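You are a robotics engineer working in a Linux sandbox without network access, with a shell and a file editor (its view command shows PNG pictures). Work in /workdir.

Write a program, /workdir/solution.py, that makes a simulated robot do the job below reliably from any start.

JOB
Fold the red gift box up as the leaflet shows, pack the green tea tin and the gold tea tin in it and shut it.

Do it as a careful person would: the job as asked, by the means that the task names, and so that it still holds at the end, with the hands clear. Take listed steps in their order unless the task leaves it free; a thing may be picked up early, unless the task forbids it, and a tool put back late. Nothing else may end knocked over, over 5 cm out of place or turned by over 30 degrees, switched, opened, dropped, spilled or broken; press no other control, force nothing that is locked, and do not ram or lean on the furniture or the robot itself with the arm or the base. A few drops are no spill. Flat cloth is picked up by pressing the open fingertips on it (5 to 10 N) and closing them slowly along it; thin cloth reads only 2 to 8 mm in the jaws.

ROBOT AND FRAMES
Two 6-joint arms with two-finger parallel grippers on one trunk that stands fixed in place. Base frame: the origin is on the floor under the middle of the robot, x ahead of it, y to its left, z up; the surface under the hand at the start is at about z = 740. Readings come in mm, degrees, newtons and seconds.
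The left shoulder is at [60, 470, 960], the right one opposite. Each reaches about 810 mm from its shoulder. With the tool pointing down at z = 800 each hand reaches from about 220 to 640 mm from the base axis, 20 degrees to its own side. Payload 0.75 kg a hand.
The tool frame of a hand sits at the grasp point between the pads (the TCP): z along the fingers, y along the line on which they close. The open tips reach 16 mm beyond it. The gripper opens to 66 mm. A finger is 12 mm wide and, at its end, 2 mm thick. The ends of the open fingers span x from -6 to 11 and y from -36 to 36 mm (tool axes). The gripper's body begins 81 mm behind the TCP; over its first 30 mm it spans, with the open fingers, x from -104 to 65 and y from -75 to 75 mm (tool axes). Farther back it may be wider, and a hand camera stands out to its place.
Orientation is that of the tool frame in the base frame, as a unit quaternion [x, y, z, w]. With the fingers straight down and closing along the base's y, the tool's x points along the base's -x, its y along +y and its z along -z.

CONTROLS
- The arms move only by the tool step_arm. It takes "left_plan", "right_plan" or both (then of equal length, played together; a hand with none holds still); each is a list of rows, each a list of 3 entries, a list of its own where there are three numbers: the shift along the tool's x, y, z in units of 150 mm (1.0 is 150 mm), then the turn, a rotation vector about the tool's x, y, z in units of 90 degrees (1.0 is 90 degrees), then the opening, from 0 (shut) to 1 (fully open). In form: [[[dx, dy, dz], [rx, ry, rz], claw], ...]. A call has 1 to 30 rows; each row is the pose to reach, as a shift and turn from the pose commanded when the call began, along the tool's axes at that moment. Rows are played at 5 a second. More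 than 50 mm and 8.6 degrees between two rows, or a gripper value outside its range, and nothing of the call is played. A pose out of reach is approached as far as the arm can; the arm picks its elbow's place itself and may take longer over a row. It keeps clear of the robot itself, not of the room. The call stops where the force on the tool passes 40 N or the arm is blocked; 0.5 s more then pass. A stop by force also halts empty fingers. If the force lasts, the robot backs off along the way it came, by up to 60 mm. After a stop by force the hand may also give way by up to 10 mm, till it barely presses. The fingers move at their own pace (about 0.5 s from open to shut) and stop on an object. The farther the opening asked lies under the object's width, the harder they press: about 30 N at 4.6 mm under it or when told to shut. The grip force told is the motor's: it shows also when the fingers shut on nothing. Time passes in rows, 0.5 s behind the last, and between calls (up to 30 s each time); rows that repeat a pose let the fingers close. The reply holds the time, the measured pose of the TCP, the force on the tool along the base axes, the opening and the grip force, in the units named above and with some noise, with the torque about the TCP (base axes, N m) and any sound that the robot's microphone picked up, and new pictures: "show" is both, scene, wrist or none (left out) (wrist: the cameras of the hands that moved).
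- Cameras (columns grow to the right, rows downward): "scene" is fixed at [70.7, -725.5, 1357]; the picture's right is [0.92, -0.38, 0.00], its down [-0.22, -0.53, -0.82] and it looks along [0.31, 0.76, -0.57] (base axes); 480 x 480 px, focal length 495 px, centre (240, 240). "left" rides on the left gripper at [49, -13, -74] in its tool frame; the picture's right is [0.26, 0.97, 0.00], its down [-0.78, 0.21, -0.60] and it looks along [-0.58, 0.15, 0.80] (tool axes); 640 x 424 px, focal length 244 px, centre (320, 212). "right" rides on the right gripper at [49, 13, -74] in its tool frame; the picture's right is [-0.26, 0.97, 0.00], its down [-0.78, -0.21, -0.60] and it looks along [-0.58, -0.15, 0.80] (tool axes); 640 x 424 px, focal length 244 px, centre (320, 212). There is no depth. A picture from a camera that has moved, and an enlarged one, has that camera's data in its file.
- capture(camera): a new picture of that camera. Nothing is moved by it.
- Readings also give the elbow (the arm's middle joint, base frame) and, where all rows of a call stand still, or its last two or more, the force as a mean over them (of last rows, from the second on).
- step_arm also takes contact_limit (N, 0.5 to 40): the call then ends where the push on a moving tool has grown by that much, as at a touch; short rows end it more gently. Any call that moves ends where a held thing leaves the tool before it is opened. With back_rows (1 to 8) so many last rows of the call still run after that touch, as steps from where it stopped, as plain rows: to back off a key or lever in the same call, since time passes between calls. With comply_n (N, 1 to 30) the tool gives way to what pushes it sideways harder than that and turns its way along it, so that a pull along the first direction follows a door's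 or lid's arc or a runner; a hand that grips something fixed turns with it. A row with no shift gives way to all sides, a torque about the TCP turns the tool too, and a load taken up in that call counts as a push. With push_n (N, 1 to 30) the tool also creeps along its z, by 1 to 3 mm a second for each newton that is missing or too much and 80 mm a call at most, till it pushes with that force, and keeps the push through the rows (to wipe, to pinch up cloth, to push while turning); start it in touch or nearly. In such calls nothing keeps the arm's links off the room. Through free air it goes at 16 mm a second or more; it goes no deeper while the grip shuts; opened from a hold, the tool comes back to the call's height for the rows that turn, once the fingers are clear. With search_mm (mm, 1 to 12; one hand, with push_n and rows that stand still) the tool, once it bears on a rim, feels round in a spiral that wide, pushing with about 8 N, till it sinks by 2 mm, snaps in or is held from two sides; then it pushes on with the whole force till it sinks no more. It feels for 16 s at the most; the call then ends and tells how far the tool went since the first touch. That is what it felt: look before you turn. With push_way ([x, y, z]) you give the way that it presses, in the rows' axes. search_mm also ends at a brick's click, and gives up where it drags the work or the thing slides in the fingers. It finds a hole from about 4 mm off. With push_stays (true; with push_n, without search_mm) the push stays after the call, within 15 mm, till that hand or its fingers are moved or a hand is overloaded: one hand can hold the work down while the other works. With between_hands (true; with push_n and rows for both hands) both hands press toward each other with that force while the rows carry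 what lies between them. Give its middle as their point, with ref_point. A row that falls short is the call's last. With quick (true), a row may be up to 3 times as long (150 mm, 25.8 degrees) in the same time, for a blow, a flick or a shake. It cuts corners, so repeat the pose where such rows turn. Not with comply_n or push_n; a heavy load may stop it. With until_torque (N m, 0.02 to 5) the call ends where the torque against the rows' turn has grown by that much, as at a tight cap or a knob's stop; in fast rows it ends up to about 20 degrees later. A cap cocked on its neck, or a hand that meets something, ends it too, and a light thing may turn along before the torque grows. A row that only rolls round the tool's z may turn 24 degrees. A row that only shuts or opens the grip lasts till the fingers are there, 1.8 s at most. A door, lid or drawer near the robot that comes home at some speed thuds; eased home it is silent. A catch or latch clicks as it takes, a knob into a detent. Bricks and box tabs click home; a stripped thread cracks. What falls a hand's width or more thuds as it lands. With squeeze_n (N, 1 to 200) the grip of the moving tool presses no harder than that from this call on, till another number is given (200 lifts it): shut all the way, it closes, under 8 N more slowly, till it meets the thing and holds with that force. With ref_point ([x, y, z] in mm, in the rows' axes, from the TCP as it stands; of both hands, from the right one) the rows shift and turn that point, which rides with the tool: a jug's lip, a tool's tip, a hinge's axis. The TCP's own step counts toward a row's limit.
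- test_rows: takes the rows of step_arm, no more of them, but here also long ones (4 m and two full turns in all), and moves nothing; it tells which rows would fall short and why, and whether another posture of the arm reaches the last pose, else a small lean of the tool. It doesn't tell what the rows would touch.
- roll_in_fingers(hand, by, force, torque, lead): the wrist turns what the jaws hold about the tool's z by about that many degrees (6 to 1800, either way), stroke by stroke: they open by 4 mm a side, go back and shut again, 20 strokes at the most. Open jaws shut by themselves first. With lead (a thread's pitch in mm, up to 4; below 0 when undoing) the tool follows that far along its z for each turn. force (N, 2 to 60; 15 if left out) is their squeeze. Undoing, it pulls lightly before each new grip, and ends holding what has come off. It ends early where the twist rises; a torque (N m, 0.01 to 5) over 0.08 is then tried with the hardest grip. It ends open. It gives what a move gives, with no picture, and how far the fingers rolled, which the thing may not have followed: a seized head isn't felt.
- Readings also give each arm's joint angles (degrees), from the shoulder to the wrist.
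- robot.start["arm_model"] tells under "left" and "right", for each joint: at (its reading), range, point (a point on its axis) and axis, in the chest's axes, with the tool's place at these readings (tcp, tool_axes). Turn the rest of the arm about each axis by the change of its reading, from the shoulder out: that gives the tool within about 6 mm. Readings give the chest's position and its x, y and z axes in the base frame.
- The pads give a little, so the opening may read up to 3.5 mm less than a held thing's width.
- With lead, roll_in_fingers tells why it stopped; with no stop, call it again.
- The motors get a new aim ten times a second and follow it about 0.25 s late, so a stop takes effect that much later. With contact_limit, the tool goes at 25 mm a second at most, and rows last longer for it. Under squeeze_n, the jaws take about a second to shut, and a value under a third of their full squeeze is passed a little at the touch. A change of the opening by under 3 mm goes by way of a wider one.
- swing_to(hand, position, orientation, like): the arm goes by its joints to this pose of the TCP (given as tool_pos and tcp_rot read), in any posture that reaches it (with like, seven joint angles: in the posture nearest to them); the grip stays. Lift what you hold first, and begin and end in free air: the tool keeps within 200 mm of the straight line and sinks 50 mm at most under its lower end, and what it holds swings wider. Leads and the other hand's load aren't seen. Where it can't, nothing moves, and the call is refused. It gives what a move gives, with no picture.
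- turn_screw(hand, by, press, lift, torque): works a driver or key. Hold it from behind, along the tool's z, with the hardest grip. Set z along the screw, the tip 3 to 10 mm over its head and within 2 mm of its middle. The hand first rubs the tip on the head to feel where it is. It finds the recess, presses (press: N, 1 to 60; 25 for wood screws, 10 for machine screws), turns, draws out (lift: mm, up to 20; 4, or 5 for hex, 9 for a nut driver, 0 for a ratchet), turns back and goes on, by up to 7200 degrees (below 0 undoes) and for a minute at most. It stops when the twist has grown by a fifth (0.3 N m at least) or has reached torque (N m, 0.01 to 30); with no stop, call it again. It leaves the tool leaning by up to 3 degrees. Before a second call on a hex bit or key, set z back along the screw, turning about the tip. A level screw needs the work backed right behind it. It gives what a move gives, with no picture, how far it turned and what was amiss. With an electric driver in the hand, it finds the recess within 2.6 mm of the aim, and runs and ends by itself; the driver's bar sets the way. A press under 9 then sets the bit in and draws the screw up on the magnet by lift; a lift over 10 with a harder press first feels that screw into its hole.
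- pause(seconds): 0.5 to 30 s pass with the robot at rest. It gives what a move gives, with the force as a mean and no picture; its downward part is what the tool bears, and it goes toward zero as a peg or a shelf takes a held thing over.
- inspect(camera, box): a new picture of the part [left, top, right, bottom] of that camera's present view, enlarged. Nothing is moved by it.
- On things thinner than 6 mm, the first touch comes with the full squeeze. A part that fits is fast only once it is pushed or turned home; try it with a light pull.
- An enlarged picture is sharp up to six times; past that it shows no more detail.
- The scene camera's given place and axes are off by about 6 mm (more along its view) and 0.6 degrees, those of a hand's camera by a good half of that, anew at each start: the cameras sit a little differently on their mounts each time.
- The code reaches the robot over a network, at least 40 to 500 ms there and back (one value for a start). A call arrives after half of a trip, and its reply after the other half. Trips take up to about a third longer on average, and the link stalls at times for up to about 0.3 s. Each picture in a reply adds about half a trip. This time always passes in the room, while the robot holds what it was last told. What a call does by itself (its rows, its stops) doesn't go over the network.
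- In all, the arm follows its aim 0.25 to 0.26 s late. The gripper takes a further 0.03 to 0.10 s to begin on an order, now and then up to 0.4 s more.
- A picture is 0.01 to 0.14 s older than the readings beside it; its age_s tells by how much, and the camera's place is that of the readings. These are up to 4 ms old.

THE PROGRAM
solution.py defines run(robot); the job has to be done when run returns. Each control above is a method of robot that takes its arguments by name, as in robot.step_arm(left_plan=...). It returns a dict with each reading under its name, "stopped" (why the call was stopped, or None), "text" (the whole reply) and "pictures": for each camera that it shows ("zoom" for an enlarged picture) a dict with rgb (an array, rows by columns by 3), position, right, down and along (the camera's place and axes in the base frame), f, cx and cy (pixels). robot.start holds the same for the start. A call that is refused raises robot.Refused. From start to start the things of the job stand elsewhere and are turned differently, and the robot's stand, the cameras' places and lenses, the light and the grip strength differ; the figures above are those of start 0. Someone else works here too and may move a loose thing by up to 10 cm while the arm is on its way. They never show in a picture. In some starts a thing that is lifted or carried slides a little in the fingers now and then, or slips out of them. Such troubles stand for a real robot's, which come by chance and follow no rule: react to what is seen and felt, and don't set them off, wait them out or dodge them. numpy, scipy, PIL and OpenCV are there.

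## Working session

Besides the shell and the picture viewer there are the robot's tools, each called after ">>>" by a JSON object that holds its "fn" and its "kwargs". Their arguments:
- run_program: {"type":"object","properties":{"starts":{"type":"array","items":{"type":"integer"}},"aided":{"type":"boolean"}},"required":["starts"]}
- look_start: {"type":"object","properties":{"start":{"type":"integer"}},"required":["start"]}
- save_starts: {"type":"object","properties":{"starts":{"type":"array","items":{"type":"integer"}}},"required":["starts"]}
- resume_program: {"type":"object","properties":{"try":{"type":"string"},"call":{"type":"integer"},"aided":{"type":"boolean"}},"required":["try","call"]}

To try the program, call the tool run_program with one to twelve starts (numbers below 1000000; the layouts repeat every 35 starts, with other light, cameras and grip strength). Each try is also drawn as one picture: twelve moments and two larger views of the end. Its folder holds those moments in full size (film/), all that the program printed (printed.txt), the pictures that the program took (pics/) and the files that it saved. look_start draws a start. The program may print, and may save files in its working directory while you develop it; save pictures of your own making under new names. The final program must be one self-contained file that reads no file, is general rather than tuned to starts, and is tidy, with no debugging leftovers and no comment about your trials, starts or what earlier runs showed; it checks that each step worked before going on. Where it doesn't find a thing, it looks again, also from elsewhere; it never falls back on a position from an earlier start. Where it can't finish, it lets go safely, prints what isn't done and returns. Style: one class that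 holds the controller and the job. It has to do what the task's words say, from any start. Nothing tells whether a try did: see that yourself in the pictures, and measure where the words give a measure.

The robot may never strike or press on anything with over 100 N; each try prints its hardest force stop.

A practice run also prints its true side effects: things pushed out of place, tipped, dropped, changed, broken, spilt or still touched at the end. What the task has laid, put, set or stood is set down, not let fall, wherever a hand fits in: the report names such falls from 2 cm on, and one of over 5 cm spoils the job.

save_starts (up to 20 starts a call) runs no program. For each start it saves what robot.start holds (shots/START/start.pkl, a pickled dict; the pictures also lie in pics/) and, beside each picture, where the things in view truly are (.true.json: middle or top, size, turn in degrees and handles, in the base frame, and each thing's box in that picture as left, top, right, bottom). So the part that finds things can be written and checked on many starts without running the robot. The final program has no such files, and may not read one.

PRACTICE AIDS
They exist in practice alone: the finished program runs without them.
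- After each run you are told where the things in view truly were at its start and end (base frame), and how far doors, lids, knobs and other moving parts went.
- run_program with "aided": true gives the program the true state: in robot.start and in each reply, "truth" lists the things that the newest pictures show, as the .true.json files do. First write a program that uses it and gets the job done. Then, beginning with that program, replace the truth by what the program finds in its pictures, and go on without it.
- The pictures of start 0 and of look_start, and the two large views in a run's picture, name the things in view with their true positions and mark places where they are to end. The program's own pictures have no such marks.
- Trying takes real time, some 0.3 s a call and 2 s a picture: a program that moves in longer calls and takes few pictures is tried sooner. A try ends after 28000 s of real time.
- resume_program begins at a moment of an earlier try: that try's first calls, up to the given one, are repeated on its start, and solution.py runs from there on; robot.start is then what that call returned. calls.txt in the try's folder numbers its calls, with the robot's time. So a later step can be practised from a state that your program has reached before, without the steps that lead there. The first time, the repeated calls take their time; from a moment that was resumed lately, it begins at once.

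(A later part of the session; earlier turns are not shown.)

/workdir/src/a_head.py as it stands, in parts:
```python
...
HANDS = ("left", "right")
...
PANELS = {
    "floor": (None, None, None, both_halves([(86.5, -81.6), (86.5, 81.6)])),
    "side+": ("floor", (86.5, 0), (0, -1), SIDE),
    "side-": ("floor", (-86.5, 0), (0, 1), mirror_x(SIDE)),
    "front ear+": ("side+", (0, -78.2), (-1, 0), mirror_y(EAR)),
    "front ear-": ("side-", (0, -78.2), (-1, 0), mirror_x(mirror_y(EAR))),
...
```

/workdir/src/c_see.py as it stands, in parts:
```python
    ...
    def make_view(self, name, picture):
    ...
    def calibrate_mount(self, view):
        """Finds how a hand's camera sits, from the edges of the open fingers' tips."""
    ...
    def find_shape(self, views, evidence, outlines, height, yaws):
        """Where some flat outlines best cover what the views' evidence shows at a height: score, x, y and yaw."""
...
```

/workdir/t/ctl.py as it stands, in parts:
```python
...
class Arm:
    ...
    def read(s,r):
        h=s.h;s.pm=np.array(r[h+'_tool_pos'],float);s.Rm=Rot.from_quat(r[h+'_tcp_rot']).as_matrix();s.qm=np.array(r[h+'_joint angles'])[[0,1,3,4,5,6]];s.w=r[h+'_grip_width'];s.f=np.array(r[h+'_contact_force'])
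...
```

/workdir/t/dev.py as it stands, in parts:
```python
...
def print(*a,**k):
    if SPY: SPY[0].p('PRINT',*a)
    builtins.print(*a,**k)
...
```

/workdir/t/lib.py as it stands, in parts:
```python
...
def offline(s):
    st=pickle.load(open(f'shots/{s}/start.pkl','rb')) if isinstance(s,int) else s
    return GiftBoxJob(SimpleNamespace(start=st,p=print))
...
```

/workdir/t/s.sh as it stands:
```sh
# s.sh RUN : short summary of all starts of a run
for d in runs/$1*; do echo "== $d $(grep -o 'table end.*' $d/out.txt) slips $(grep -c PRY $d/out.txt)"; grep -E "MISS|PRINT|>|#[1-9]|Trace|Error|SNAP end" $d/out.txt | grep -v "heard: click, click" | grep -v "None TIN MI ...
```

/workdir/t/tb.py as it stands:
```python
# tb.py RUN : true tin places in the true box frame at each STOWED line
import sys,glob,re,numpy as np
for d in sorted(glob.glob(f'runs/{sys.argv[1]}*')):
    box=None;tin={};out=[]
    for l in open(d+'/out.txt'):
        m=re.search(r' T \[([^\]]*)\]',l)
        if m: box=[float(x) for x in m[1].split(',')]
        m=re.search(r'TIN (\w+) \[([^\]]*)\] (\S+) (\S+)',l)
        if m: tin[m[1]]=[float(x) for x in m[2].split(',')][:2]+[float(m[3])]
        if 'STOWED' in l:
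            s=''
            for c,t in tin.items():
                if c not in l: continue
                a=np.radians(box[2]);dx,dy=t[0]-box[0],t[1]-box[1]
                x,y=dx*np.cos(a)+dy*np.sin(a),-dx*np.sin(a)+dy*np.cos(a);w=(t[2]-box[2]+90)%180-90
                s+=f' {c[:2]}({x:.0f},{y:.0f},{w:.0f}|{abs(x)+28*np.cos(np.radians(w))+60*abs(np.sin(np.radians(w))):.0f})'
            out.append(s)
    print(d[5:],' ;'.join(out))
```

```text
truly, at the end (base frame, mm): red gift box middle [410.0, -1.0, 741.0], turned 180.0 degrees; red gift box wall top middle [410.0, 78.0, 795.0], turned to 80.4 degrees (shut 90.0, open 0.0); red gift box front wall middle [410.0, 81.0, 768.0], turned to 89.6 degrees (shut 90.0, open 0.0); red gift box inner wall middle [410.0, 74.0, 770.0], turned to 98.8 degrees (shut 90.0, open 0.0); red gift box lid flap middle [410.0, 70.0, 766.0], turned to 85.1 degrees (shut 90.0, open 0.0); red gift box lid middle [410.0, -8.0, 791.0], turned to 94.7 degrees (shut 90.0, open 0.0); red gift box right lid wing middle [331.0, -5.0, 771.0], turned to 97.5 degrees (shut 90.0, open 0.0); red gift box right side middle [324.0, -1.0, 768.0], turned to 90.6 degrees (shut 90.0, open 0.0); red gift box left lid wing middle [489.0, -5.0, 771.0], turned to 98.4 degrees (shut 90.0, open 0.0); red gift box left side middle [496.0, -1.0, 768.0], turned to 90.7 degrees (shut 90.0, open 0.0); red gift box back wall middle [410.0, -83.0, 768.0], turned to 87.8 degrees (shut 90.0, open 0.0); red gift box right back ear middle [353.0, -79.0, 768.0], turned to 89.5 degrees (shut 90.0, open 0.0); dotted back panel middle [470.0, -570.0, 812.0], turned 0.0 degrees; gift box leaflet middle [758.0, 64.0, 873.0], turned -88.0 degrees; upright middle [605.0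, -645.0, 829.0], turned -90.0 degrees; front sign middle [335.0, -675.0, 764.0], turned -90.0 degrees
truly, parts that move: red gift box right lid wing turns from 90 (shut) to 0 (open) degrees: 0 at the start, 0 to 172 on the way, 97.5 at the end; red gift box lid turns from 90 (shut) to 0 (open) degrees: 0 at the start, -0.2 to 94.7 on the way, 94.7 at the end; red gift box lid flap turns from 90 (shut) to 0 (open) degrees: 0 at the start, 0 to 116.9 on the way, 85.1 at the end; red gift box back wall turns from 90 (shut) to 0 (open) degrees: -0 at the start, -0.5 to 90.5 on the way, 87.8 at the end; red gift box right back ear turns from 90 (shut) to 0 (open) degrees: 0 at the start, -58.6 to 162.5 on the way, 89.5 at the end; red gift box right front ear turns from 90 (shut) to 0 (open) degrees: -0 at the start, -54.9 to 159.7 on the way, 89.6 at the end; red gift box right side turns from 90 (shut) to 0 (open) degrees: -0 at the start, -0 to 154.8 on the way, 90.6 at the end; red gift box left lid wing turns from 90 (shut) to 0 (open) degrees: 0 at the start, 0 to 172 on the way, 98.4 at the end
The box is folded, packed and shut.

start 123: the program ran to its end; ended at 733 s after 284 calls; force stops 0; side effects: none; picture: runs/068_start123/film.png
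truly, at the start (base frame, mm): red gift box middle [392.0, 44.0, 741.0], turned 156.0 degrees; green tea tin middle [445.0, 325.0, 750.0], turned 108.0 degrees; red gift box inside top [391.0, 43.0, 743.0], turned 156.0 degrees; gold tea tin middle [561.0, -391.0, 750.0], turned 103.0 degrees; red gift box right front ear middle [333.0, 189.0, 741.0], turned to -0.0 degrees (shut 90.0, open 0.0); red gift box right side middle [289.0, 91.0, 741.0], turned to -0.0 degrees (shut 90.0, open 0.0); red gift box lid middle [305.0, -149.0, 741.0], turned to -0.0 degrees (shut 90.0, open 0.0); red gift box front wall middle [436.0, 143.0, 741.0], turned to -0.0 degrees (shut 90.0, open 0.0); red gift box wall top middle [448.0, 170.0, 741.0], turned to -0.0 degrees (shut 90.0, open 0.0); red gift box left lid wing middle [397.0, -194.0, 741.0], turned to 0.0 degrees (shut 90.0, open 0.0); red gift box lid flap middle [265.0, -238.0, 741.0], turned to 0.0 degrees (shut 90.0, open 0.0); red gift box inner wall middle [461.0, 197.0, 741.0], turned to -0.0 degrees (shut 90.0, open 0.0); red gift box back wall middle [347.0, -55.0, 741.0], turned to -0.0 degrees (shut 90.0, open 0.0); red gift box right lid wing middle [210.0, -110.0, 741.0], turned to 0.0 degrees (shut 90.0, open 0.0); red gift box right back ear middle [245.0, -8.0, 741.0], turned to 0.0 degrees (shut 90.0, open 0.0); red gift box left back ear middle [451.0, -100.0, 741.0], turned to 0.0 degrees (shut 90.0, open 0.0)
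truly, at the end (base frame, mm): red gift box middle [410.0, 2.0, 741.0], turned 180.0 degrees; red gift box wall top middle [411.0, 80.0, 795.0], turned to 82.2 degrees (shut 90.0, open 0.0); red gift box front wall middle [411.0, 84.0, 768.0], turned to 89.5 degrees (shut 90.0, open 0.0); red gift box inner wall middle [411.0, 77.0, 769.0], turned to 97.0 degrees (shut 90.0, open 0.0); red gift box lid flap middle [411.0, 72.0, 766.0], turned to 85.1 degrees (shut 90.0, open 0.0); red gift box lid middle [410.0, -5.0, 791.0], turned to 94.7 degrees (shut 90.0, open 0.0); red gift box right lid wing middle [331.0, -3.0, 771.0], turned to 97.3 degrees (shut 90.0, open 0.0); red gift box left side middle [496.0, 2.0, 768.0], turned to 91.0 degrees (shut 90.0, open 0.0); red gift box right side middle [324.0, 2.0, 768.0], turned to 90.7 degrees (shut 90.0, open 0.0); red gift box back wall middle [410.0, -81.0, 768.0], turned to 87.8 degrees (shut 90.0, open 0.0); red gift box right back ear middle [353.0, -76.0, 768.0], turned to 89.5 degrees (shut 90.0, open 0.0); dotted back panel middle [470.0, -570.0, 812.0], turned 0.0 degrees; orange ticket middle [415.0, -640.0, 766.0], turned -90.0 degrees; gift box leaflet middle [733.0, -106.0, 873.0], turned -98.0 degrees; purple ticket middle [495.0, -640.0, 766.0], turned -90.0 degrees; front sign middle [335.0, -675.0, 764.0], turned -90.0 degrees
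truly, parts that move: red gift box right front ear turns from 90 (shut) to 0 (open) degrees: -0 at the start, -55.1 to 160.4 on the way, 89.6 at the end; red gift box right side turns from 90 (shut) to 0 (open) degrees: -0 at the start, -0 to 154.3 on the way, 90.7 at the end; red gift box lid turns from 90 (shut) to 0 (open) degrees: -0 at the start, -0.2 to 94.7 on the way, 94.7 at the end; red gift box front wall turns from 90 (shut) to 0 (open) degrees: -0 at the start, -0 to 90.5 on the way, 89.5 at the end; red gift box wall top turns from 90 (shut) to 0 (open) degrees: -0 at the start, -0 to 97.7 on the way, 82.2 at the end; red gift box left lid wing turns from 90 (shut) to 0 (open) degrees: 0 at the start, 0 to 172 on the way, 98.4 at the end; red gift box lid flap turns from 90 (shut) to 0 (open) degrees: 0 at the start, 0 to 119.5 on the way, 85.1 at the end; red gift box inner wall turns from 90 (shut) to 0 (open) degrees: -0 at the start, -0 to 99.7 on the way, 97 at the end
The box is folded, packed and shut.

start 124: the program ran to its end; ended at 846 s after 300 calls; force stops 0; side effects: none; picture: runs/068_start124/film.png
truly, at the start (base frame, mm): red gift box middle [472.0, 107.0, 741.0], turned 163.0 degrees; green tea tin middle [381.0, 365.0, 750.0], turned 143.0 degrees; red gift box inside top [471.0, 105.0, 743.0], turned 163.0 degrees; gold tea tin middle [414.0, -329.0, 750.0], turned 49.0 degrees; red gift box right front ear middle [395.0, 242.0, 741.0], turned to -0.0 degrees (shut 90.0, open 0.0); red gift box right lid wing middle [312.0, -69.0, 741.0], turned to 0.0 degrees (shut 90.0, open 0.0); red gift box lid middle [411.0, -95.0, 741.0], turned to 0.0 degrees (shut 90.0, open 0.0); red gift box inner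 wall middle [520.0, 267.0, 741.0], turned to -0.0 degrees (shut 90.0, open 0.0); red gift box wall top middle [512.0, 239.0, 741.0], turned to -0.0 degrees (shut 90.0, open 0.0); red gift box front wall middle [503.0, 210.0, 741.0], turned to -0.0 degrees (shut 90.0, open 0.0); red gift box right back ear middle [333.0, 37.0, 741.0], turned to 0.0 degrees (shut 90.0, open 0.0); red gift box lid flap middle [382.0, -190.0, 741.0], turned to 0.0 degrees (shut 90.0, open 0.0); red gift box back wall middle [440.0, 3.0, 741.0], turned to -0.0 degrees (shut 90.0, open 0.0); red gift box right side middle [364.0, 140.0, 741.0], turned to -0.0 degrees (shut 90.0, open 0.0); red gift box left lid wing middle [508.0, -128.0, 741.0], turned to 0.0 degrees (shut 90.0, open 0.0); red gift box left back ear middle [549.0, -29.0, 741.0], turned to 0.0 degrees (shut 90.0, open 0.0)
truly, at the end (base frame, mm): red gift box middle [416.0, 2.0, 741.0], turned 180.0 degrees; red gift box wall top middle [417.0, 80.0, 795.0], turned to 81.9 degrees (shut 90.0, open 0.0); red gift box front wall middle [417.0, 84.0, 768.0], turned to 89.5 degrees (shut 90.0, open 0.0); red gift box inner wall middle [417.0, 77.0, 769.0], turned to 97.2 degrees (shut 90.0, open 0.0); red gift box lid flap middle [417.0, 72.0, 766.0], turned to 85.1 degrees (shut 90.0, open 0.0); red gift box lid middle [416.0, -5.0, 791.0], turned to 94.7 degrees (shut 90.0, open 0.0); red gift box right lid wing middle [337.0, -2.0, 771.0], turned to 98.2 degrees (shut 90.0, open 0.0); red gift box left lid wing middle [495.0, -3.0, 771.0], turned to 99.3 degrees (shut 90.0, open 0.0); red gift box right side middle [330.0, 2.0, 768.0], turned to 90.5 degrees (shut 90.0, open 0.0); red gift box left side middle [502.0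, 1.0, 768.0], turned to 90.9 degrees (shut 90.0, open 0.0); red gift box back wall middle [416.0, -81.0, 768.0], turned to 87.8 degrees (shut 90.0, open 0.0); gift box leaflet middle [765.0, 46.0, 873.0], turned -91.0 degrees
truly, parts that move: red gift box right front ear turns from 90 (shut) to 0 (open) degrees: -0 at the start, -53.5 to 159.8 on the way, 89.6 at the end; red gift box right lid wing turns from 90 (shut) to 0 (open) degrees: 0 at the start, 0 to 172 on the way, 98.2 at the end; red gift box lid turns from 90 (shut) to 0 (open) degrees: 0 at the start, -0.3 to 94.7 on the way, 94.7 at the end; red gift box inner wall turns from 90 (shut) to 0 (open) degrees: -0 at the start, -0 to 99.8 on the way, 97.2 at the end; red gift box wall top turns from 90 (shut) to 0 (open) degrees: -0 at the start, -0 to 97.7 on the way, 81.9 at the end; red gift box front wall turns from 90 (shut) to 0 (open) degrees: -0 at the start, -0 to 90.5 on the way, 89.5 at the end; red gift box right back ear turns from 90 (shut) to 0 (open) degrees: 0 at the start, -58.3 to 160.8 on the way, 89.5 at the end; red gift box lid flap turns from 90 (shut) to 0 (open) degrees: 0 at the start, 0 to 117.7 on the way, 85.1 at the end
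The box is folded, packed and shut.

start 126: the program ran to its end; ended at 778 s after 304 calls; force stops 0; side effects: none; picture: runs/068_start126/film.png
truly, at the start (base frame, mm): red gift box middle [412.0, 149.0, 741.0], turned 141.0 degrees; green tea tin middle [434.0, 421.0, 750.0], turned 11.0 degrees; red gift box inside top [411.0, 148.0, 743.0], turned 141.0 degrees; gold tea tin middle [395.0, -281.0, 750.0], turned 150.0 degrees; red gift box right front ear middle [392.0, 304.0, 741.0], turned to -0.0 degrees (shut 90.0, open 0.0); red gift box left lid wing middle [358.0, -82.0, 741.0], turned to 0.0 degrees (shut 90.0, open 0.0); red gift box right side middle [324.0, 220.0, 741.0], turned to 0.0 degrees (shut 90.0, open 0.0); red gift box lid middle [280.0, -15.0, 741.0], turned to -0.0 degrees (shut 90.0, open 0.0); red gift box left back ear middle [433.0, -5.0, 741.0], turned to 0.0 degrees (shut 90.0, open 0.0); red gift box front wall middle [480.0, 234.0, 741.0], turned to -0.0 degrees (shut 90.0, open 0.0); red gift box wall top middle [499.0, 257.0, 741.0], turned to -0.0 degrees (shut 90.0, open 0.0); red gift box inner wall middle [517.0, 280.0, 741.0], turned to -0.0 degrees (shut 90.0, open 0.0); red gift box back wall middle [345.0, 65.0, 741.0], turned to -0.0 degrees (shut 90.0, open 0.0); red gift box lid flap middle [218.0, -92.0, 741.0], turned to 0.0 degrees (shut 90.0, open 0.0); red gift box right lid wing middle [198.0, 46.0, 741.0], turned to 0.0 degrees (shut 90.0, open 0.0); red gift box left side middle [501.0, 78.0, 741.0], turned to -0.0 degrees (shut 90.0, open 0.0)
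truly, at the end (base frame, mm): red gift box middle [406.0, -1.0, 741.0], turned 179.0 degrees; red gift box wall top middle [407.0, 78.0, 795.0], turned to 82.6 degrees (shut 90.0, open 0.0); red gift box front wall middle [407.0, 81.0, 768.0], turned to 89.5 degrees (shut 90.0, open 0.0); red gift box inner wall middle [407.0, 74.0, 769.0], turned to 97.0 degrees (shut 90.0, open 0.0); red gift box lid flap middle [407.0, 70.0, 766.0], turned to 84.7 degrees (shut 90.0, open 0.0); dotted back panel middle [470.0, -470.0, 812.0], turned 0.0 degrees; red gift box lid middle [406.0, -8.0, 791.0], turned to 94.7 degrees (shut 90.0, open 0.0); red gift box right lid wing middle [326.0, -4.0, 771.0], turned to 97.7 degrees (shut 90.0, open 0.0); red gift box right side middle [319.0, 0.0, 768.0], turned to 89.8 degrees (shut 90.0, open 0.0); red gift box left side middle [492.0, -2.0, 768.0], turned to 90.7 degrees (shut 90.0, open 0.0); red gift box back wall middle [405.0, -83.0, 768.0], turned to 87.8 degrees (shut 90.0, open 0.0); red gift box right back ear middle [347.0, -78.0, 768.0], turned to 89.5 degrees (shut 90.0, open 0.0); front sign middle [335.0, -575.0, 764.0], turned -90.0 degrees; upright middle [605.0, -545.0, 829.0], turned -90.0 degrees; gift box leaflet middle [754.0, 152.0, 873.0], turned -98.0 degrees; upright middle [605.0, -605.0, 829.0], turned -90.0 degrees
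truly, parts that move: red gift box right front ear turns from 90 (shut) to 0 (open) degrees: -0 at the start, -54 to 161.3 on the way, 89.6 at the end; red gift box left lid wing turns from 90 (shut) to 0 (open) degrees: 0 at the start, 0 to 172 on the way, 97.6 at the end; red gift box right side turns from 90 (shut) to 0 (open) degrees: 0 at the start, 0 to 154 on the way, 89.8 at the end; red gift box lid turns from 90 (shut) to 0 (open) degrees: -0 at the start, -0.2 to 94.7 on the way, 94.7 at the end; red gift box left back ear turns from 90 (shut) to 0 (open) degrees: 0 at the start, -57.6 to 161.7 on the way, 89.5 at the end; red gift box front wall turns from 90 (shut) to 0 (open) degrees: -0 at the start, -0 to 90.5 on the way, 89.5 at the end; red gift box wall top turns from 90 (shut) to 0 (open) degrees: -0 at the start, -0 to 97.6 on the way, 82.6 at the end; red gift box inner wall turns from 90 (shut) to 0 (open) degrees: -0 at the start, -0 to 99.6 on the way, 97 at the end
The box is folded, packed and shut.

start 128: the program ran to its end; ended at 844 s after 305 calls; force stops 0; side effects: none; picture: runs/068_start128/film.png
truly, at the start (base frame, mm): red gift box middle [396.0, 78.0, 741.0], turned -168.0 degrees; green tea tin middle [413.0, 347.0, 750.0], turned -76.0 degrees; red gift box inside top [396.0, 76.0, 743.0], turned -168.0 degrees; gold tea tin middle [490.0, -331.0, 750.0], turned 53.0 degrees; red gift box inner wall middle [360.0, 241.0, 741.0], turned to -0.0 degrees (shut 90.0, open 0.0); red gift box wall top middle [366.0, 213.0, 741.0], turned to -0.0 degrees (shut 90.0, open 0.0); red gift box left front ear middle [483.0, 207.0, 741.0], turned to -0.0 degrees (shut 90.0, open 0.0); red gift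 box front wall middle [373.0, 183.0, 741.0], turned to -0.0 degrees (shut 90.0, open 0.0); red gift box right back ear middle [308.0, -52.0, 741.0], turned to 0.0 degrees (shut 90.0, open 0.0); red gift box right lid wing middle [342.0, -154.0, 741.0], turned to 0.0 degrees (shut 90.0, open 0.0); red gift box back wall middle [419.0, -28.0, 741.0], turned to -0.0 degrees (shut 90.0, open 0.0); red gift box lid middle [441.0, -129.0, 741.0], turned to 0.0 degrees (shut 90.0, open 0.0); red gift box left side middle [506.0, 102.0, 741.0], turned to -0.0 degrees (shut 90.0, open 0.0); red gift box right front ear middle [262.0, 158.0, 741.0], turned to -0.0 degrees (shut 90.0, open 0.0); red gift box right side middle [285.0, 53.0, 741.0], turned to -0.0 degrees (shut 90.0, open 0.0); red gift box lid flap middle [462.0, -225.0, 741.0], turned to 0.0 degrees (shut 90.0, open 0.0)
truly, at the end (base frame, mm): red gift box middle [403.0, 3.0, 741.0], turned -179.0 degrees; red gift box wall top middle [401.0, 81.0, 795.0], turned to 80.3 degrees (shut 90.0, open 0.0); red gift box front wall middle [401.0, 85.0, 768.0], turned to 89.6 degrees (shut 90.0, open 0.0); red gift box inner wall middle [401.0, 78.0, 770.0], turned to 98.9 degrees (shut 90.0, open 0.0); red gift box lid flap middle [401.0, 73.0, 766.0], turned to 85.1 degrees (shut 90.0, open 0.0); red gift box lid middle [403.0, -4.0, 791.0], turned to 94.7 degrees (shut 90.0, open 0.0); red gift box left lid wing middle [482.0, 0.0, 771.0], turned to 99.0 degrees (shut 90.0, open 0.0); red gift box left side middle [489.0, 5.0, 768.0], turned to 90.8 degrees (shut 90.0, open 0.0); red gift box right lid wing middle [324.0, -3.0, 771.0], turned to 98.1 degrees (shut 90.0, open 0.0); red gift box right side middle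 [317.0, 1.0, 768.0], turned to 90.4 degrees (shut 90.0, open 0.0); red gift box back wall middle [405.0, -80.0, 768.0], turned to 87.8 degrees (shut 90.0, open 0.0); gift box leaflet middle [719.0, 22.0, 873.0], turned -87.0 degrees
truly, parts that move: red gift box inner wall turns from 90 (shut) to 0 (open) degrees: -0 at the start, -0 to 100.5 on the way, 98.9 at the end; red gift box wall top turns from 90 (shut) to 0 (open) degrees: -0 at the start, -0 to 97.8 on the way, 80.3 at the end; red gift box left front ear turns from 90 (shut) to 0 (open) degrees: -0 at the start, -52.7 to 166.5 on the way, 89.6 at the end; red gift box front wall turns from 90 (shut) to 0 (open) degrees: -0 at the start, -0 to 90.5 on the way, 89.6 at the end; red gift box right back ear turns from 90 (shut) to 0 (open) degrees: 0 at the start, -59.4 to 161.5 on the way, 89.5 at the end; red gift box right lid wing turns from 90 (shut) to 0 (open) degrees: 0 at the start, 0 to 172 on the way, 98.1 at the end; red gift box back wall turns from 90 (shut) to 0 (open) degrees: -0 at the start, -0.5 to 90.5 on the way, 87.8 at the end; red gift box lid turns from 90 (shut) to 0 (open) degrees: 0 at the start, -0.3 to 94.7 on the way, 94.7 at the end
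The box is folded, packed and shut.

start 134: the program ran to its end; ended at 744 s after 285 calls; force stops 0; side effects: none; picture: runs/068_start134/film.png
truly, at the start (base frame, mm): red gift box middle [489.0, -18.0, 741.0], turned 9.0 degrees; green tea tin middle [520.0, 373.0, 750.0], turned -108.0 degrees; red gift box inside top [488.0, -16.0, 743.0], turned 9.0 degrees; gold tea tin middle [460.0, -363.0, 750.0], turned -96.0 degrees; red gift box left front ear middle [393.0, -142.0, 741.0], turned to -0.0 degrees (shut 90.0, open 0.0); red gift box left side middle [377.0, -36.0, 741.0], turned to -0.0 degrees (shut 90.0, open 0.0); red gift box left lid wing middle [354.0, 178.0, 741.0], turned to 0.0 degrees (shut 90.0, open 0.0); red gift box left back ear middle [360.0, 71.0, 741.0], turned to 0.0 degrees (shut 90.0, open 0.0); red gift box front wall middle [505.0, -125.0, 741.0], turned to -0.0 degrees (shut 90.0, open 0.0); red gift box lid middle [456.0, 191.0, 741.0], turned to 0.0 degrees (shut 90.0, open 0.0); red gift box wall top middle [510.0, -155.0, 741.0], turned to -0.0 degrees (shut 90.0, open 0.0); red gift box inner wall middle [514.0, -184.0, 741.0], turned to -0.0 degrees (shut 90.0, open 0.0); red gift box back wall middle [472.0, 89.0, 741.0], turned to -0.0 degrees (shut 90.0, open 0.0); red gift box lid flap middle [441.0, 288.0, 741.0], turned to 0.0 degrees (shut 90.0, open 0.0); red gift box right lid wing middle [557.0, 210.0, 741.0], turned to 0.0 degrees (shut 90.0, open 0.0); red gift box right back ear middle [584.0, 106.0, 741.0], turned to 0.0 degrees (shut 90.0, open 0.0)
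truly, at the end (base frame, mm): red gift box middle [405.0, -3.0, 741.0], turned 0.0 degrees; red gift box wall top middle [404.0, -82.0, 795.0], turned to 81.5 degrees (shut 90.0, open 0.0); red gift box front wall middle [404.0, -85.0, 768.0], turned to 89.5 degrees (shut 90.0, open 0.0); red gift box inner wall middle [404.0, -78.0, 769.0], turned to 97.7 degrees (shut 90.0, open 0.0); red gift box lid flap middle [404.0, -73.0, 766.0], turned to 85.1 degrees (shut 90.0, open 0.0); red gift box lid middle [405.0, 4.0, 791.0], turned to 94.7 degrees (shut 90.0, open 0.0); red gift box right lid wing middle [484.0, 1.0, 771.0], turned to 98.1 degrees (shut 90.0, open 0.0); red gift box left lid wing middle [325.0, 2.0, 771.0], turned to 97.2 degrees (shut 90.0, open 0.0); red gift box right side middle [491.0, -4.0, 768.0], turned to 90.1 degrees (shut 90.0, open 0.0); red gift box left side middle [318.0, -3.0, 768.0], turned to 90.2 degrees (shut 90.0, open 0.0); red gift box back wall middle [405.0, 79.0, 768.0], turned to 87.8 degrees (shut 90.0, open 0.0); dotted back panel middle [520.0, -520.0, 812.0], turned 0.0 degrees; gift box leaflet middle [800.0, 8.0, 873.0], turned -96.0 degrees
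truly, parts that move: red gift box left front ear turns from 90 (shut) to 0 (open) degrees: -0 at the start, -54.3 to 165.6 on the way, 89.6 at the end; red gift box left side turns from 90 (shut) to 0 (open) degrees: -0 at the start, -0 to 154.7 on the way, 90.2 at the end; red gift box left lid wing turns from 90 (shut) to 0 (open) degrees: 0 at the start, 0 to 172 on the way, 97.2 at the end; red gift box left back ear turns from 90 (shut) to 0 (open) degrees: 0 at the start, -58.4 to 160.4 on the way, 89.5 at the end; red gift box front wall turns from 90 (shut) to 0 (open) degrees: -0 at the start, -0 to 90.5 on the way, 89.5 at the end; red gift box lid turns from 90 (shut) to 0 (open) degrees: 0 at the start, -0.2 to 94.7 on the way, 94.7 at the end; red gift box wall top turns from 90 (shut) to 0 (open) degrees: -0 at the start, -0 to 97.7 on the way, 81.5 at the end; red gift box inner wall turns from 90 (shut) to 0 (open) degrees: -0 at the start, -0.4 to 99.6 on the way, 97.7 at the end
The box is folded, packed and shut.

start 137: the program ran to its end; ended at 944 s after 361 calls; force stops 0; side effects: none; picture: runs/068_start137/film.png
truly, at the start (base frame, mm): red gift box middle [318.0, -75.0, 741.0], turned 143.0 degrees; green tea tin middle [326.0, 264.0, 750.0], turned 48.0 degrees; red gift box inside top [317.0, -77.0, 743.0], turned 143.0 degrees; gold tea tin middle [324.0, -498.0, 750.0], turned 46.0 degrees; red gift box left back ear middle [345.0, -229.0, 741.0], turned to 0.0 degrees (shut 90.0, open 0.0); red gift box front wall middle [382.0, 12.0, 741.0], turned to -0.0 degrees (shut 90.0, open 0.0); red gift box wall top middle [400.0, 36.0, 741.0], turned to -0.0 degrees (shut 90.0, open 0.0); red gift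 box right front ear middle [291.0, 78.0, 741.0], turned to -0.0 degrees (shut 90.0, open 0.0); red gift box inner wall middle [417.0, 59.0, 741.0], turned to -0.0 degrees (shut 90.0, open 0.0); red gift box left side middle [409.0, -143.0, 741.0], turned to -0.0 degrees (shut 90.0, open 0.0); red gift box left lid wing middle [272.0, -309.0, 741.0], turned to 0.0 degrees (shut 90.0, open 0.0); red gift box right side middle [227.0, -8.0, 741.0], turned to -0.0 degrees (shut 90.0, open 0.0); red gift box left front ear middle [473.0, -56.0, 741.0], turned to -0.0 degrees (shut 90.0, open 0.0); red gift box back wall middle [253.0, -162.0, 741.0], turned to -0.0 degrees (shut 90.0, open 0.0); gift box leaflet middle [613.0, 9.0, 873.0], turned -88.0 degrees; red gift box lid middle [192.0, -245.0, 741.0], turned to -0.0 degrees (shut 90.0, open 0.0)
truly, at the end (base frame, mm): red gift box middle [397.0, -2.0, 741.0], turned -179.0 degrees; red gift box wall top middle [396.0, 76.0, 795.0], turned to 81.1 degrees (shut 90.0, open 0.0); red gift box front wall middle [396.0, 79.0, 768.0], turned to 89.5 degrees (shut 90.0, open 0.0); red gift box inner wall middle [396.0, 72.0, 769.0], turned to 98.1 degrees (shut 90.0, open 0.0); red gift box lid flap middle [396.0, 68.0, 766.0], turned to 85.1 degrees (shut 90.0, open 0.0); red gift box lid middle [397.0, -9.0, 791.0], turned to 94.7 degrees (shut 90.0, open 0.0); red gift box left lid wing middle [476.0, -6.0, 771.0], turned to 98.8 degrees (shut 90.0, open 0.0); red gift box left side middle [483.0, -1.0, 768.0], turned to 90.3 degrees (shut 90.0, open 0.0); red gift box right lid wing middle [318.0, -8.0, 771.0], turned to 98.1 degrees (shut 90.0, open 0.0); red gift box right side middle [311.0, -4.0, 768.0],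 turned to 90.2 degrees (shut 90.0, open 0.0); red gift box back wall middle [398.0, -85.0, 768.0], turned to 87.8 degrees (shut 90.0, open 0.0); gift box leaflet middle [644.0, 3.0, 873.0], turned -92.0 degrees; dotted back panel middle [370.0, -620.0, 812.0], turned 0.0 degrees; upright middle [505.0, -695.0, 829.0], turned -90.0 degrees
truly, parts that move: red gift box left back ear turns from 90 (shut) to 0 (open) degrees: 0 at the start, -56.9 to 161.5 on the way, 89.5 at the end; red gift box front wall turns from 90 (shut) to 0 (open) degrees: -0 at the start, -0.1 to 90.5 on the way, 89.5 at the end; red gift box wall top turns from 90 (shut) to 0 (open) degrees: -0 at the start, -0 to 97.5 on the way, 81.1 at the end; red gift box right front ear turns from 90 (shut) to 0 (open) degrees: -0 at the start, -54.5 to 160.7 on the way, 89.6 at the end; red gift box inner wall turns from 90 (shut) to 0 (open) degrees: -0 at the start, -0 to 104.7 on the way, 98.1 at the end; red gift box left side turns from 90 (shut) to 0 (open) degrees: -0 at the start, -0 to 154.2 on the way, 90.3 at the end; red gift box left lid wing turns from 90 (shut) to 0 (open) degrees: 0 at the start, 0 to 172 on the way, 98.8 at the end; red gift box right side turns from 90 (shut) to 0 (open) degrees: -0 at the start, -0 to 154.9 on the way, 90.2 at the end
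The box is folded, packed and shut.
```

```bash
cd /workdir && python3 t/tb.py 068; sh t/s.sh 068 8 | grep -v " T " | cut -c1-200; grep -h -E "lowered" runs/068*/out.txt | awk '{print}' | cut -c1-60 | tr '\n' ';'; grep -h FORCE runs/068*/out.txt | cut -d']' -f2 | sort | uniq -c | sort -rn | head -20
```

```text
068_start105  ; gr(-32,1,0|60) ; gr(-33,1,0|61) go(33,8,1|62)
068_start106  gr(-32,-3,-1|61) ; gr(-32,-3,-1|61) go(33,3,0|61)
068_start107  gr(-31,-0,2|61) ; gr(-32,-1,3|63) go(33,1,0|61)
068_start112  gr(-32,4,0|60) ; gr(-34,5,0|62) go(32,-2,-1|61)
068_start119  ; gr(-31,1,1|60) ; gr(-32,1,0|60) go(33,6,-1|62)
068_start122  gr(-31,0,-2|61) ; gr(-35,0,-1|64) go(32,6,3|63)
068_start123  gr(-31,-3,0|59) ; gr(-36,-3,0|64) go(31,6,0|59)
068_start124  gr(-31,-3,0|59) ; gr(-33,-3,1|62) go(33,4,0|61)
068_start126  gr(-32,1,0|60) ; gr(-33,0,0|61) go(33,5,0|61)
068_start128  gr(-32,3,1|61) ; gr(-32,3,0|60) go(33,4,-1|62)
068_start134  gr(-33,7,-1|62) ; gr(-34,7,-1|63) go(33,1,1|62)
068_start137  gr(-31,-1,0|59) ; gr(-34,-2,0|62) go(33,6,0|61)
== runs/068_start105 table end 603.0 slips 0
[241]   > stopped in row 10 (left hand): the held thing left the tool; the commanded pose is now the measured one
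[241] PRINT Could not pack the green tin at this try: a move was stopped.
[256]    TIN gold [509.0, -337.0, 750.0] 148.0 0 err [25.2 -3.8 35.2] TIN MISS
[258] SNAP pack the green tin #1 t=766
[326] PRINT The box is folded, packed and shut.
[326] SNAP end t=954
== runs/068_start106 table end 596.0 slips 0
[301] PRINT The box is folded, packed and shut.
[301] SNAP end t=859
== runs/068_start107 table end 596.0 slips 0
[257]    TIN green [386.0, 447.0, 750.0] 95.0 0 err [ 8.5 -7.2 -2.8] TIN MISS
[273]    TIN green [434.0, 8.0, 753.0] 3.0 0 err [  3.8 -11.2  -0.8] TIN MISS
[296]    TIN green [433.0, 7.0, 753.0] 3.0 0 err [  4.2 -10.5  -1. ] TIN MISS
[320] PRINT The box is folded, packed and shut.
[320] SNAP end t=880
== runs/068_start112 table end 592.0 slips 0
[147]    VISION MISS ['inner', 'top']
[323] PRINT The box is folded, packed and shut.
[323] SNAP end t=982
== runs/068_start119 table end 596.0 slips 0
[239]   > stopped in row 9 (left hand): the held thing left the tool; the commanded pose is now the measured one
[239] PRINT Could not pack the green tin at this try: a move was stopped.
[256] SNAP pack the green tin #1 t=664
[291]    TIN gold [503.0, -415.0, 750.0] 5.0 0 err [ 1.  13.   1.2] TIN MISS
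[336] PRINT The box is folded, packed and shut.
[336] SNAP end t=848
== runs/068_start122 table end 603.0 slips 0
[291] PRINT The box is folded, packed and shut.
[291] SNAP end t=764
== runs/068_start123 table end 603.0 slips 0
[237]    TIN gold [561.0, -391.0, 750.0] 103.0 0 err [ 23.  26. -81.] TIN MISS
[284] PRINT The box is folded, packed and shut.
[284] SNAP end t=732
== runs/068_start124 table end 603.0 slips 0
[300] PRINT The box is folded, packed and shut.
[300] SNAP end t=844
== runs/068_start126 table end 603.0 slips 0
[304] PRINT The box is folded, packed and shut.
[304] SNAP end t=777
== runs/068_start128 table end 603.0 slips 0
[305] PRINT The box is folded, packed and shut.
[305] SNAP end t=843
== runs/068_start134 table end 603.0 slips 0
[285] PRINT The box is folded, packed and shut.
[285] SNAP end t=743
== runs/068_start137 table end 524.0 slips 0
[337]    TIN gold [363.0, -2.0, 753.0] 180.0 0 err [  4.8 -11.5  -0.2] TIN MISS
[337]    TIN green [430.0, 6.0, 753.0] 0.0 0 err [  6. -11.   0.] TIN MISS
[361] PRINT The box is folded, packed and shut.
[361] SNAP end t=943
05:01
[268]    lowered [-35.   -0.5  19.3] w 55.2;[291]    lowered [33.7  1.1 18.1] w 55.3;[243]    lowered [-33.8  -1.7  18.3] w 55.2;[266]    lowered [34.1  1.8 19.3] w 55.2;[262]    lowered [-33.1  -1.5  18.2] w 55.4;[285]    lowered [34.1  0.5 18.5] w 55.3;[265]    lowered [-33.7   2.8  16.4] w 55.0;[288]    lowered [36.4 -0.9 19.1] w 55.0;[265]    lowered [-34.9  -0.5  18.2] w 55.1;[301]    lowered [33.   3.1 17.2] w 54.9;[233]    lowered [-34.1   0.   18. ] w 55.3;[256]    lowered [33.4  0.7 16.9] w 55.2;[226]    lowered [-34.3  -0.8  17.7] w 55.2;[249]    lowered [31.5  2.6 16.6] w 54.9;[242]    lowered [-34.8  -1.8  17.5] w 55.1;[265]    lowered [33.7  1.8 17.5] w 55.3;[246]    lowered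 [-34.4  -2.1  17.9] w 55.1;[269]    lowered [32.9  1.4 17.6] w 54.8;[239]    lowered [-35.    0.3  19. ] w 55.0;[270]    lowered [34.4  2.2 18.1] w 54.9;[228]    lowered [-33.3   2.8  17.3] w 55.1;[250]    lowered [34.4 -0.  18.8] w 55.3;[291]    lowered [-33.5  -0.7  17. ] w 55.2;[326]    lowered [34.6  2.9 15.9] w 55.2;      1    FORCE left 31 work pry
      1    FORCE left 30 move_over lift_lid
      1    FORCE left 29 lift_lid raise_back
```

```bash
cd /workdir && for s in 105 119; do grep -B7 -A12 "held thing" runs/068_start$s/out.txt | cut -c1-170 | grep -v " T "; done; grep -B4 -A4 FORCE runs/068*/out.txt | cut -c1-220 | grep -v "^--" | cut -d/ -f2- | sed 's/.out.txt//'; ls runs/068_start105; sed -n '236,243p' runs/068_start105/calls.txt | cut -c1-200
```

```text
[225] SNAP move the box #0 t=689
[233] SNAP pack the green tin #0 t=711
[235]    TIN green [336.0, 382.0, 750.0] -30.0 0 err [-0.2 -0.5  0.5] 
[237]    TIN green [336.0, 382.0, 750.0] -30.0 0 err [ 0. -1.  1.] 
[240]    pick z 7.4 w 55.2
[241]   > stopped in row 10 (left hand): the held thing left the tool; the commanded pose is now the measured one
[241] PRINT Could not pack the green tin at this try: a move was stopped.
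[250]    TIN green None
[250]    TIN gold [509.0, -337.0, 750.0] 148.0 0 err None TIN MISS
[253]    TIN green None
[253]    TIN gold [509.0, -337.0, 750.0] 148.0 0 err None TIN MISS
[256]    TIN green None
[256]    TIN gold [509.0, -337.0, 750.0] 148.0 0 err [25.2 -3.8 35.2] TIN MISS
[258]    STOWED
[223] SNAP move the box #0 t=597
[231] SNAP pack the green tin #0 t=616
[233]    TIN green [331.0, 370.0, 750.0] -144.0 0 err [ 8.2 -2.  -0.2] 
[235]    TIN green [331.0, 370.0, 750.0] -144.0 0 err [ 8.5 -2.  -0.5] 
[238]    pick z 8.6 w 54.9
[239]   > stopped in row 9 (left hand): the held thing left the tool; the commanded pose is now the measured one
[239] PRINT Could not pack the green tin at this try: a move was stopped.
[248]    TIN gold [450.0, -376.0, 750.0] 7.0 0 err None TIN MISS
[248]    TIN green [329.0, 370.0, 750.0] -147.0 0 err None TIN MISS
[251]    TIN gold [450.0, -376.0, 750.0] 7.0 0 err None TIN MISS
[251]    TIN green [329.0, 370.0, 750.0] -147.0 0 err None TIN MISS
[254]    TIN gold [450.0, -376.0, 750.0] 7.0 0 err None TIN MISS
[254]    TIN green [329.0, 370.0, 750.0] -147.0 0 err None TIN MISS
[256]    STOWED
068_start106-[195]    T [399.0, 133.0, -180.0, 0] s+=91 s-=91 fe-=90 be+=93 be-=94 front=90 top=82 inner=98 w-=100 | err [6.6 1.3 0.3] 
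068_start106-[200]    T [399.0, 133.0, -180.0, 0] s+=91 s-=91 fe-=90 be+=93 be-=94 front=90 top=82 inner=98 w-=100 flap=18 | err [6.8 1.1 0.3] 
068_start106-[207]    T [399.0, 132.0, -180.0, 0] s+=91 s-=91 fe+=90 fe-=90 be+=93 front=90 top=82 inner=98 w+=100 w-=100 flap=62 | err [6.9 1.4 0.4] 
068_start106-[207] SNAP raise the back wall #0 t=591
068_start106:[210]   FORCE left 30 move_over lift_lid
068_start106:[212]   FORCE left 29 lift_lid raise_back
068_start106-[215]    T [400.0, 132.0, -179.0, 0] s+=91 s-=91 fe+=90 fe-=90 be+=93 be-=94 front=90 top=82 inner=98 lid=22 flap=62 | err [ 6.7  2.2 -0.2] 
068_start106-[226]    T [400.0, 132.0, -179.0, 0] s+=91 s-=91 fe+=90 fe-=90 be+=93 front=90 top=82 inner=98 back=40 lid=26 w+=100 w-=100 flap=61 | err [6.5 1.  0.1] 
068_start106-[226] SNAP move the box #0 t=660
068_start106-[234]    T [396.0, 1.0, 180.0, 0] s+=91 s-=91 fe+=90 fe-=90 front=90 top=82 inner=97 lid=26 w+=100 w-=100 flap=61 | err [ 7.2  0.4 -0.2] 
068_start122-[144]    T [407.0, 131.0, -179.0, 0] s+=91 s-=91 be+=92 be-=92 front=90 top=80 inner=99 w-=17 | err [-0.7  0.2 -0.4] 
068_start122-[153]    T [407.0, 132.0, -179.0, 0] s+=91 s-=91 fe+=90 fe-=90 front=90 top=80 inner=99 w-=99 | err [-0.9 -0.4 -0.4] 
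068_start122-[153] SNAP fold a wing up #0 t=416
068_start122-[158]    T [408.0, 130.0, -179.0, 0] s+=91 s-=91 be+=92 be-=92 front=90 top=80 inner=99 w-=99 | err [-1.6 -0.3 -0.2] 
068_start122:[159]   FORCE left 31 work pry
068_start122-[163]    T [407.0, 130.0, -179.0, 0] s+=91 s-=91 be+=92 be-=92 front=90 top=80 inner=99 w+=10 w-=99 | err [-1.3 -0.9  0. ] w+=-4
068_start122-[172]    T [411.0, 131.0, -179.0, 0] s+=91 s-=91 fe+=90 fe-=90 front=90 top=80 inner=99 w+=98 w-=99 | err [-0.5 -0.1 -0.2] 
068_start122-[172] SNAP move the box #0 t=461
068_start122-[180]    T [406.0, 134.0, -180.0, 0] s+=91 s-=91 fe+=90 fe-=90 front=90 top=80 inner=99 w+=98 w-=99 | err [-1.  -0.   0.2] 
calls.txt
film
film.png
log.pkl
out.txt
pics
printed.txt
solution.py
236 721.1 s step_arm
237 721.5 s capture
238 723.3 s step_arm
239 725.3 s step_arm
240 727.2 s step_arm
241 730.2 s step_arm
242 732.4 s step_arm
243 736.6 s step_arm
```

```bash
cd /workdir && grep -E "TIN green|SNAP" runs/068_start105/out.txt | sed -n '/green tin #0/,/gold tin #0/p' | cut -c1-130; grep -H "held thing" runs/06[3-7]*/out.txt | cut -c1-110; grep -A8 "held thing" runs/067_start26/out.txt | grep "TIN green" | head -2;  grep -B4 "held thing" runs/067_start26/out.txt | cut -c1-100
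```

```text
[233] SNAP pack the green tin #0 t=711
[235]    TIN green [336.0, 382.0, 750.0] -30.0 0 err [-0.2 -0.5  0.5] 
[237]    TIN green [336.0, 382.0, 750.0] -30.0 0 err [ 0. -1.  1.] 
[250]    TIN green None
[253]    TIN green None
[256]    TIN green None
[258] SNAP pack the green tin #1 t=766
[260]    TIN green [332.0, 385.0, 750.0] -23.0 0 err [-2.  -4.   0.8] 
[262]    TIN green [332.0, 385.0, 750.0] -23.0 0 err [-1.2 -3.   1. ] 
[279]    TIN green [438.0, 2.0, 753.0] 179.0 0 err [ 2.  -9.8  0. ] 
[281] SNAP pack the gold tin #0 t=825
runs/063_start11/out.txt:[275]   > stopped in row 16 (right hand): the held thing left the tool; the commanded
runs/064_start15/out.txt:[135]   > stopped in row 27 (left hand): the held thing left the tool; the commanded 
runs/064_start28/out.txt:[277]   > stopped in row 1 (right hand): the held thing left the tool; the commanded 
runs/067_start25/out.txt:[120]   > stopped in row 23 (left hand): the held thing left the tool; the commanded 
runs/067_start26/out.txt:[240]   > stopped in row 10 (left hand): the held thing left the tool; the commanded 
[250]    TIN green [342.0, 362.0, 750.0] -168.0 0 err None TIN MISS
[253]    TIN green [342.0, 362.0, 750.0] -168.0 0 err None TIN MISS
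[231] SNAP pack the green tin #0 t=624
[234]    TIN green [341.0, 361.0, 750.0] -159.0 0 err [-5.   0.8  0.8] 
[236]    TIN green [341.0, 361.0, 750.0] -159.0 0 err [-4.8  0.   0.8] 
[239]    pick z 6.6 w 54.9
[240]   > stopped in row 10 (left hand): the held thing left the tool; the commanded pose is now the
```

```bash
cd /workdir && cat > t/sl.py <<'E'
import glob,re
for d in sorted(glob.glob('runs/06[2-9]*')):
    L=open(d+'/out.txt').read().split('\n');cur=None;rows=[]
    for i,l in enumerate(L):
        m=re.search(r'SNAP pack the (\w+) tin #(\d)',l)
        if m:
            seg=[]
            for k in L[i+1:]:
                if 'SNAP' in k: break
                seg.append(k)
            t=[re.search(r'TIN \w+ \[([^\]]*)\] (\S+)',k) for k in seg[:3]];t=[x for x in t if x]
            if t:
                x,y=[float(v) for v in t[0][1].split(',')[:2]];s=[re.search(r'row (\d+)',k)[1] for k in seg if 'held thing' in k]
                r=((x-60)**2+(abs(y)-470)**2)**.5
                if r<330 or s: print(d[5:],m[1],m[2],x,y,t[0][2],'r',round(r),'SLIP '+s[0] if s else '')
E
python3 t/sl.py
```

```text
062_start0 green 0 336.0 382.0 -30.0 r 290 
062_start15 green 0 327.0 466.0 -126.0 r 267 
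062_start2 green 0 386.0 447.0 95.0 r 327 
062_start32 gold 0 324.0 -498.0 46.0 r 265 
062_start34 green 0 371.0 437.0 113.0 r 313 
062_start7 green 0 374.0 381.0 89.0 r 326 
063_start11 gold 0 425.0 -402.0 140.0 r 371 SLIP 16
063_start15 green 0 327.0 466.0 -126.0 r 267 
063_start27 green 0 356.0 381.0 62.0 r 309 
064_start14 green 0 331.0 370.0 -144.0 r 289 
064_start17 green 0 358.0 330.0 93.0 r 329 
064_start26 green 0 341.0 361.0 -159.0 r 301 
064_start28 gold 0 546.0 -317.0 106.0 r 510 SLIP 1
065_start17 green 0 358.0 330.0 93.0 r 329 
066_start17 green 0 358.0 330.0 93.0 r 329 
067_start15 green 0 327.0 466.0 -126.0 r 267 
067_start22 green 0 362.0 380.0 75.0 r 315 
067_start26 green 0 341.0 361.0 -159.0 r 301 SLIP 10
067_start26 green 1 342.0 362.0 -168.0 r 302 
068_start105 green 0 336.0 382.0 -30.0 r 290 SLIP 10
068_start105 green 1 332.0 385.0 -23.0 r 285 
068_start107 green 0 386.0 447.0 95.0 r 327 
068_start119 green 0 331.0 370.0 -144.0 r 289 SLIP 9
068_start119 green 1 329.0 370.0 -147.0 r 287 
068_start122 green 0 358.0 330.0 93.0 r 329 
068_start137 gold 0 324.0 -498.0 46.0 r 265 
```

```bash
cd /workdir && cat > t/jump.py <<'E'
import glob,re,numpy as np
n=0
for d in sorted(glob.glob('runs/0[56][0-9]*')):
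    try: L=open(d+'/out.txt').read().split('\n')
    except OSError: continue
    last=None;step='';n+=1
    for l in L:
        if 'SNAP' in l: step=l
        m=re.search(r' T \[([^\]]*)\]',l)
        if m:
            b=np.array([float(x) for x in m[1].split(',')])
            if last is not None and 'move the box' not in step and np.hypot(*(b-last)[:2])>20: print(d,step[:50],last[:3],b[:3])
            last=b
print(n)
E
python3 t/jump.py | cut -c1-170; cat t/ed.py; cat t/lib.py | head -30; ls shots | wc -l
```

```text
runs/050_start4 [171] SNAP  [395. 143. 180.] [393. 176. 180.]
runs/054_start0  [414.  87. 168.] [463. 130. 150.]
runs/054_start0  [463. 130. 150.] [422.  88. 167.]
runs/054_start0  [422.  88. 167.] [464. 134. 149.]
runs/059_start20 [349] SNAP shut the lid #0 t=1016 [405.  -5. 178.] [406.  15. 178.]
runs/062_start0 [300] SNAP pack the gold tin #1 t=831 [401.   1. 180.] [362.   2. 179.]
runs/062_start0 [357] SNAP pack the gold tin #2 t=945 [400.   1. 179.] [335.  -3. 177.]
runs/062_start0 [400] SNAP pack the gold tin #2 t=1037 [400.   1. 180.] [ 353.   -1. -179.]
runs/062_start0 [447] SNAP pack the green tin #0 t=1135 [ 397.   -8. -179.] [357.  -7. 178.]
runs/062_start15 [286] SNAP pack the gold tin #1 t=815 [398.   2. 179.] [356.   3. 179.]
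runs/062_start15 [341] SNAP pack the gold tin #2 t=930 [395.  -1. 180.] [356.   0. 180.]
runs/062_start15 [400] SNAP pack the green tin #0 t=1045 [396.   1. 180.] [289.   3. 179.]
runs/062_start15 [465] SNAP pack the green tin #1 t=1197 [394.  -1. 180.] [262.  -2. 180.]
runs/062_start15 [516] SNAP pack the green tin #2 t=1316 [397.  -1. 180.] [ 262.    0. -180.]
runs/062_start15 [536] SNAP pack the green tin #2 t=1370 [398.   1. 180.] [262.   0. 180.]
runs/062_start21 [291] SNAP pack the gold tin #1 t=746 [399.   1. 180.] [358.   3. 180.]
runs/062_start21 [356] SNAP pack the gold tin #2 t=857 [401.   2. 180.] [ 346.    5. -179.]
runs/062_start21 [406] SNAP pack the gold tin #2 t=958 [400.   0. 180.] [345.  -2. 180.]
runs/062_start8 [312] SNAP pack the gold tin #1 t=790 [395.  -2. 179.] [ 344.    1. -179.]
runs/064_start26 [279] SNAP shut the lid #0 t=725 [404.  -1. 180.] [ 399.   49. -168.]
runs/064_start26 [296] SNAP press the lid home #0 t=768 [ 399.   49. -168.] [ 392.   99. -157.]
runs/064_start26 [303] SNAP press the lid home #1 t=784 [ 392.   99. -157.] [ 380.  147. -150.]
runs/067_start16 [149] SNAP roll the front wall #0 t=454 [ 397.   46. -180.] [393. -17. 177.]
runs/067_start20 [111] SNAP roll the front wall #0 t=359 [ 399.   48. -179.] [ 399.   -9. -179.]
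90
def sub(path, old, new, count=1):
    s=open(path).read();assert s.count(old)>=1,(path,old[:60]);open(path,'w').write(s.replace(old,new,count))
def cut(path,start,end,new):
    s=open(path).read();a=s.index(start);b=s.index(end,a) if end else len(s);open(path,'w').write(s[:a]+new+s[b:])
A,B,C,D,E,F=['src/'+n+'.py' for n in('a_head','b_arm','c_see','d_fold','e_pack','f_job')]
import glob,sys,json
exec(''.join(open(f).read() for f in sorted(glob.glob('src/[a-y]_*.py')))+open('t/dev.py').read())
sys.path.insert(0,'t');from mont import mont;from logs import records
def offline(s):
    st=pickle.load(open(f'shots/{s}/start.pkl','rb')) if isinstance(s,int) else s
    return GiftBoxJob(SimpleNamespace(start=st,p=print))
def overlay(j,view,state=None):
    im=np.ascontiguousarray(view.picture['rgb']).copy();cam=j.camera(view,state);P,d=project(cam,j.outline_points(cam,j.box_frames(state))[0])
    for p in P[d>10]:
        if abs(p).max()<2000: cv2.circle(im,(int(round(p[0])),int(round(p[1]))),0,(0,255,255),-1)
    return im
def load(run):
    """a job with the last snapshot's attributes, the packed views by call, and all records"""
    R=list(records(run));snap=[r for r in R if r[1]=='snap'];st=[r for r in R if r[1]=='start']
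    if snap:
        j=GiftBoxJob.__new__(GiftBoxJob);j.__dict__.update(pickle.loads(snap[-1][2]));j.outline=j.outline_samples();j.robot=SimpleNamespace(p=print);j.scene=unpack_view(j,snap[-1][3])
    else: j=offline(st[0][2])
    return j,{r[0]:r[2] for r in R if r[1]=='view'},R
def true_state(j,truth):
    b,a,T=truth_of({'truth':truth});s=j.state.copy()
    for n,v in a.items(): s[SLOT[n]]=v
    if b: s[SLOT['box']]=b[:3]
    return s
35
```

```bash
cd /workdir && rm -rf old/src_068 && cp -r src old/src_068 && cat > t/share.py <<'E'
exec(open('t/lib.py').read())
out=[]
for s in range(35):
    j=offline(s);st=j.robot.start
    views=[j.scene]+[j.make_view(h,st['pictures'][h]) for h in HANDS]
    [j.calibrate_mount(v) for v in views[1:]]
    sh,p=j.find_shape(views,[v.card for v in views],[q[3] for q in PANELS.values()],0,range(0,360,3))
    out.append(round(sh,2))
print(out)
E
python3 t/share.py; cat t/q.py | head -40
```

```text
[np.float32(0.92), np.float32(0.86), np.float32(0.85), np.float32(0.75), np.float32(0.94), np.float32(0.88), np.float32(0.89), np.float32(0.91), np.float32(0.84), np.float32(0.9), np.float32(0.9), np.float32(0.91), np.float32(0.88), np.float32(0.9), np.float32(0.91), np.float32(0.9), np.float32(0.9), np.float32(0.86), np.float32(0.88), np.float32(0.87), np.float32(0.82), np.float32(0.86), np.float32(0.84), np.float32(0.89), np.float32(0.8), np.float32(0.84), np.float32(0.87), np.float32(0.88), np.float32(0.87), np.float32(0.82), np.float32(0.87), np.float32(0.86), np.float32(0.72), np.float32(0.9), np.float32(0.83)]
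exec(open('t/dry2.py').read())
for L in (map(int,sys.argv[1:]) if sys.argv[1:] else range(35)):
    j=dry_job(L,check=False);t0={c:v.copy() for c,v in j.tins.items()};j.pan=(999,'')
    r=whole(j,j.lay_out);print(L,'y',j.work_y,*[(j.tins[c]-t0[c]).round() for c in t0 if norm(j.tins[c]-t0[c])>1],r[:10] if r[0]=='o' else r,f'pan {j.pan[0]:.0f}',j.pan[1][:22]*int(j.pan[0]<40),end=' || ');j.rm=j.q5=(99,'');j.rows=[];j.pan=(999,'')
    W=L in(24,9,32)
    if r.startswith('ok'): r=whole(j,*([j.fold_tray,j.fold_lid] if W else [lambda:j.bring(j.drag_blank,j.place_at(0))]),j.pack,*[j.shut]*W)
    print(r[:10] if r[0]=='o' else r,f'q5 {j.q5[0]:.0f} pan {j.pan[0]:.0f}',j.pan[1][:30]*int(j.pan[0]<40),flush=True)
```

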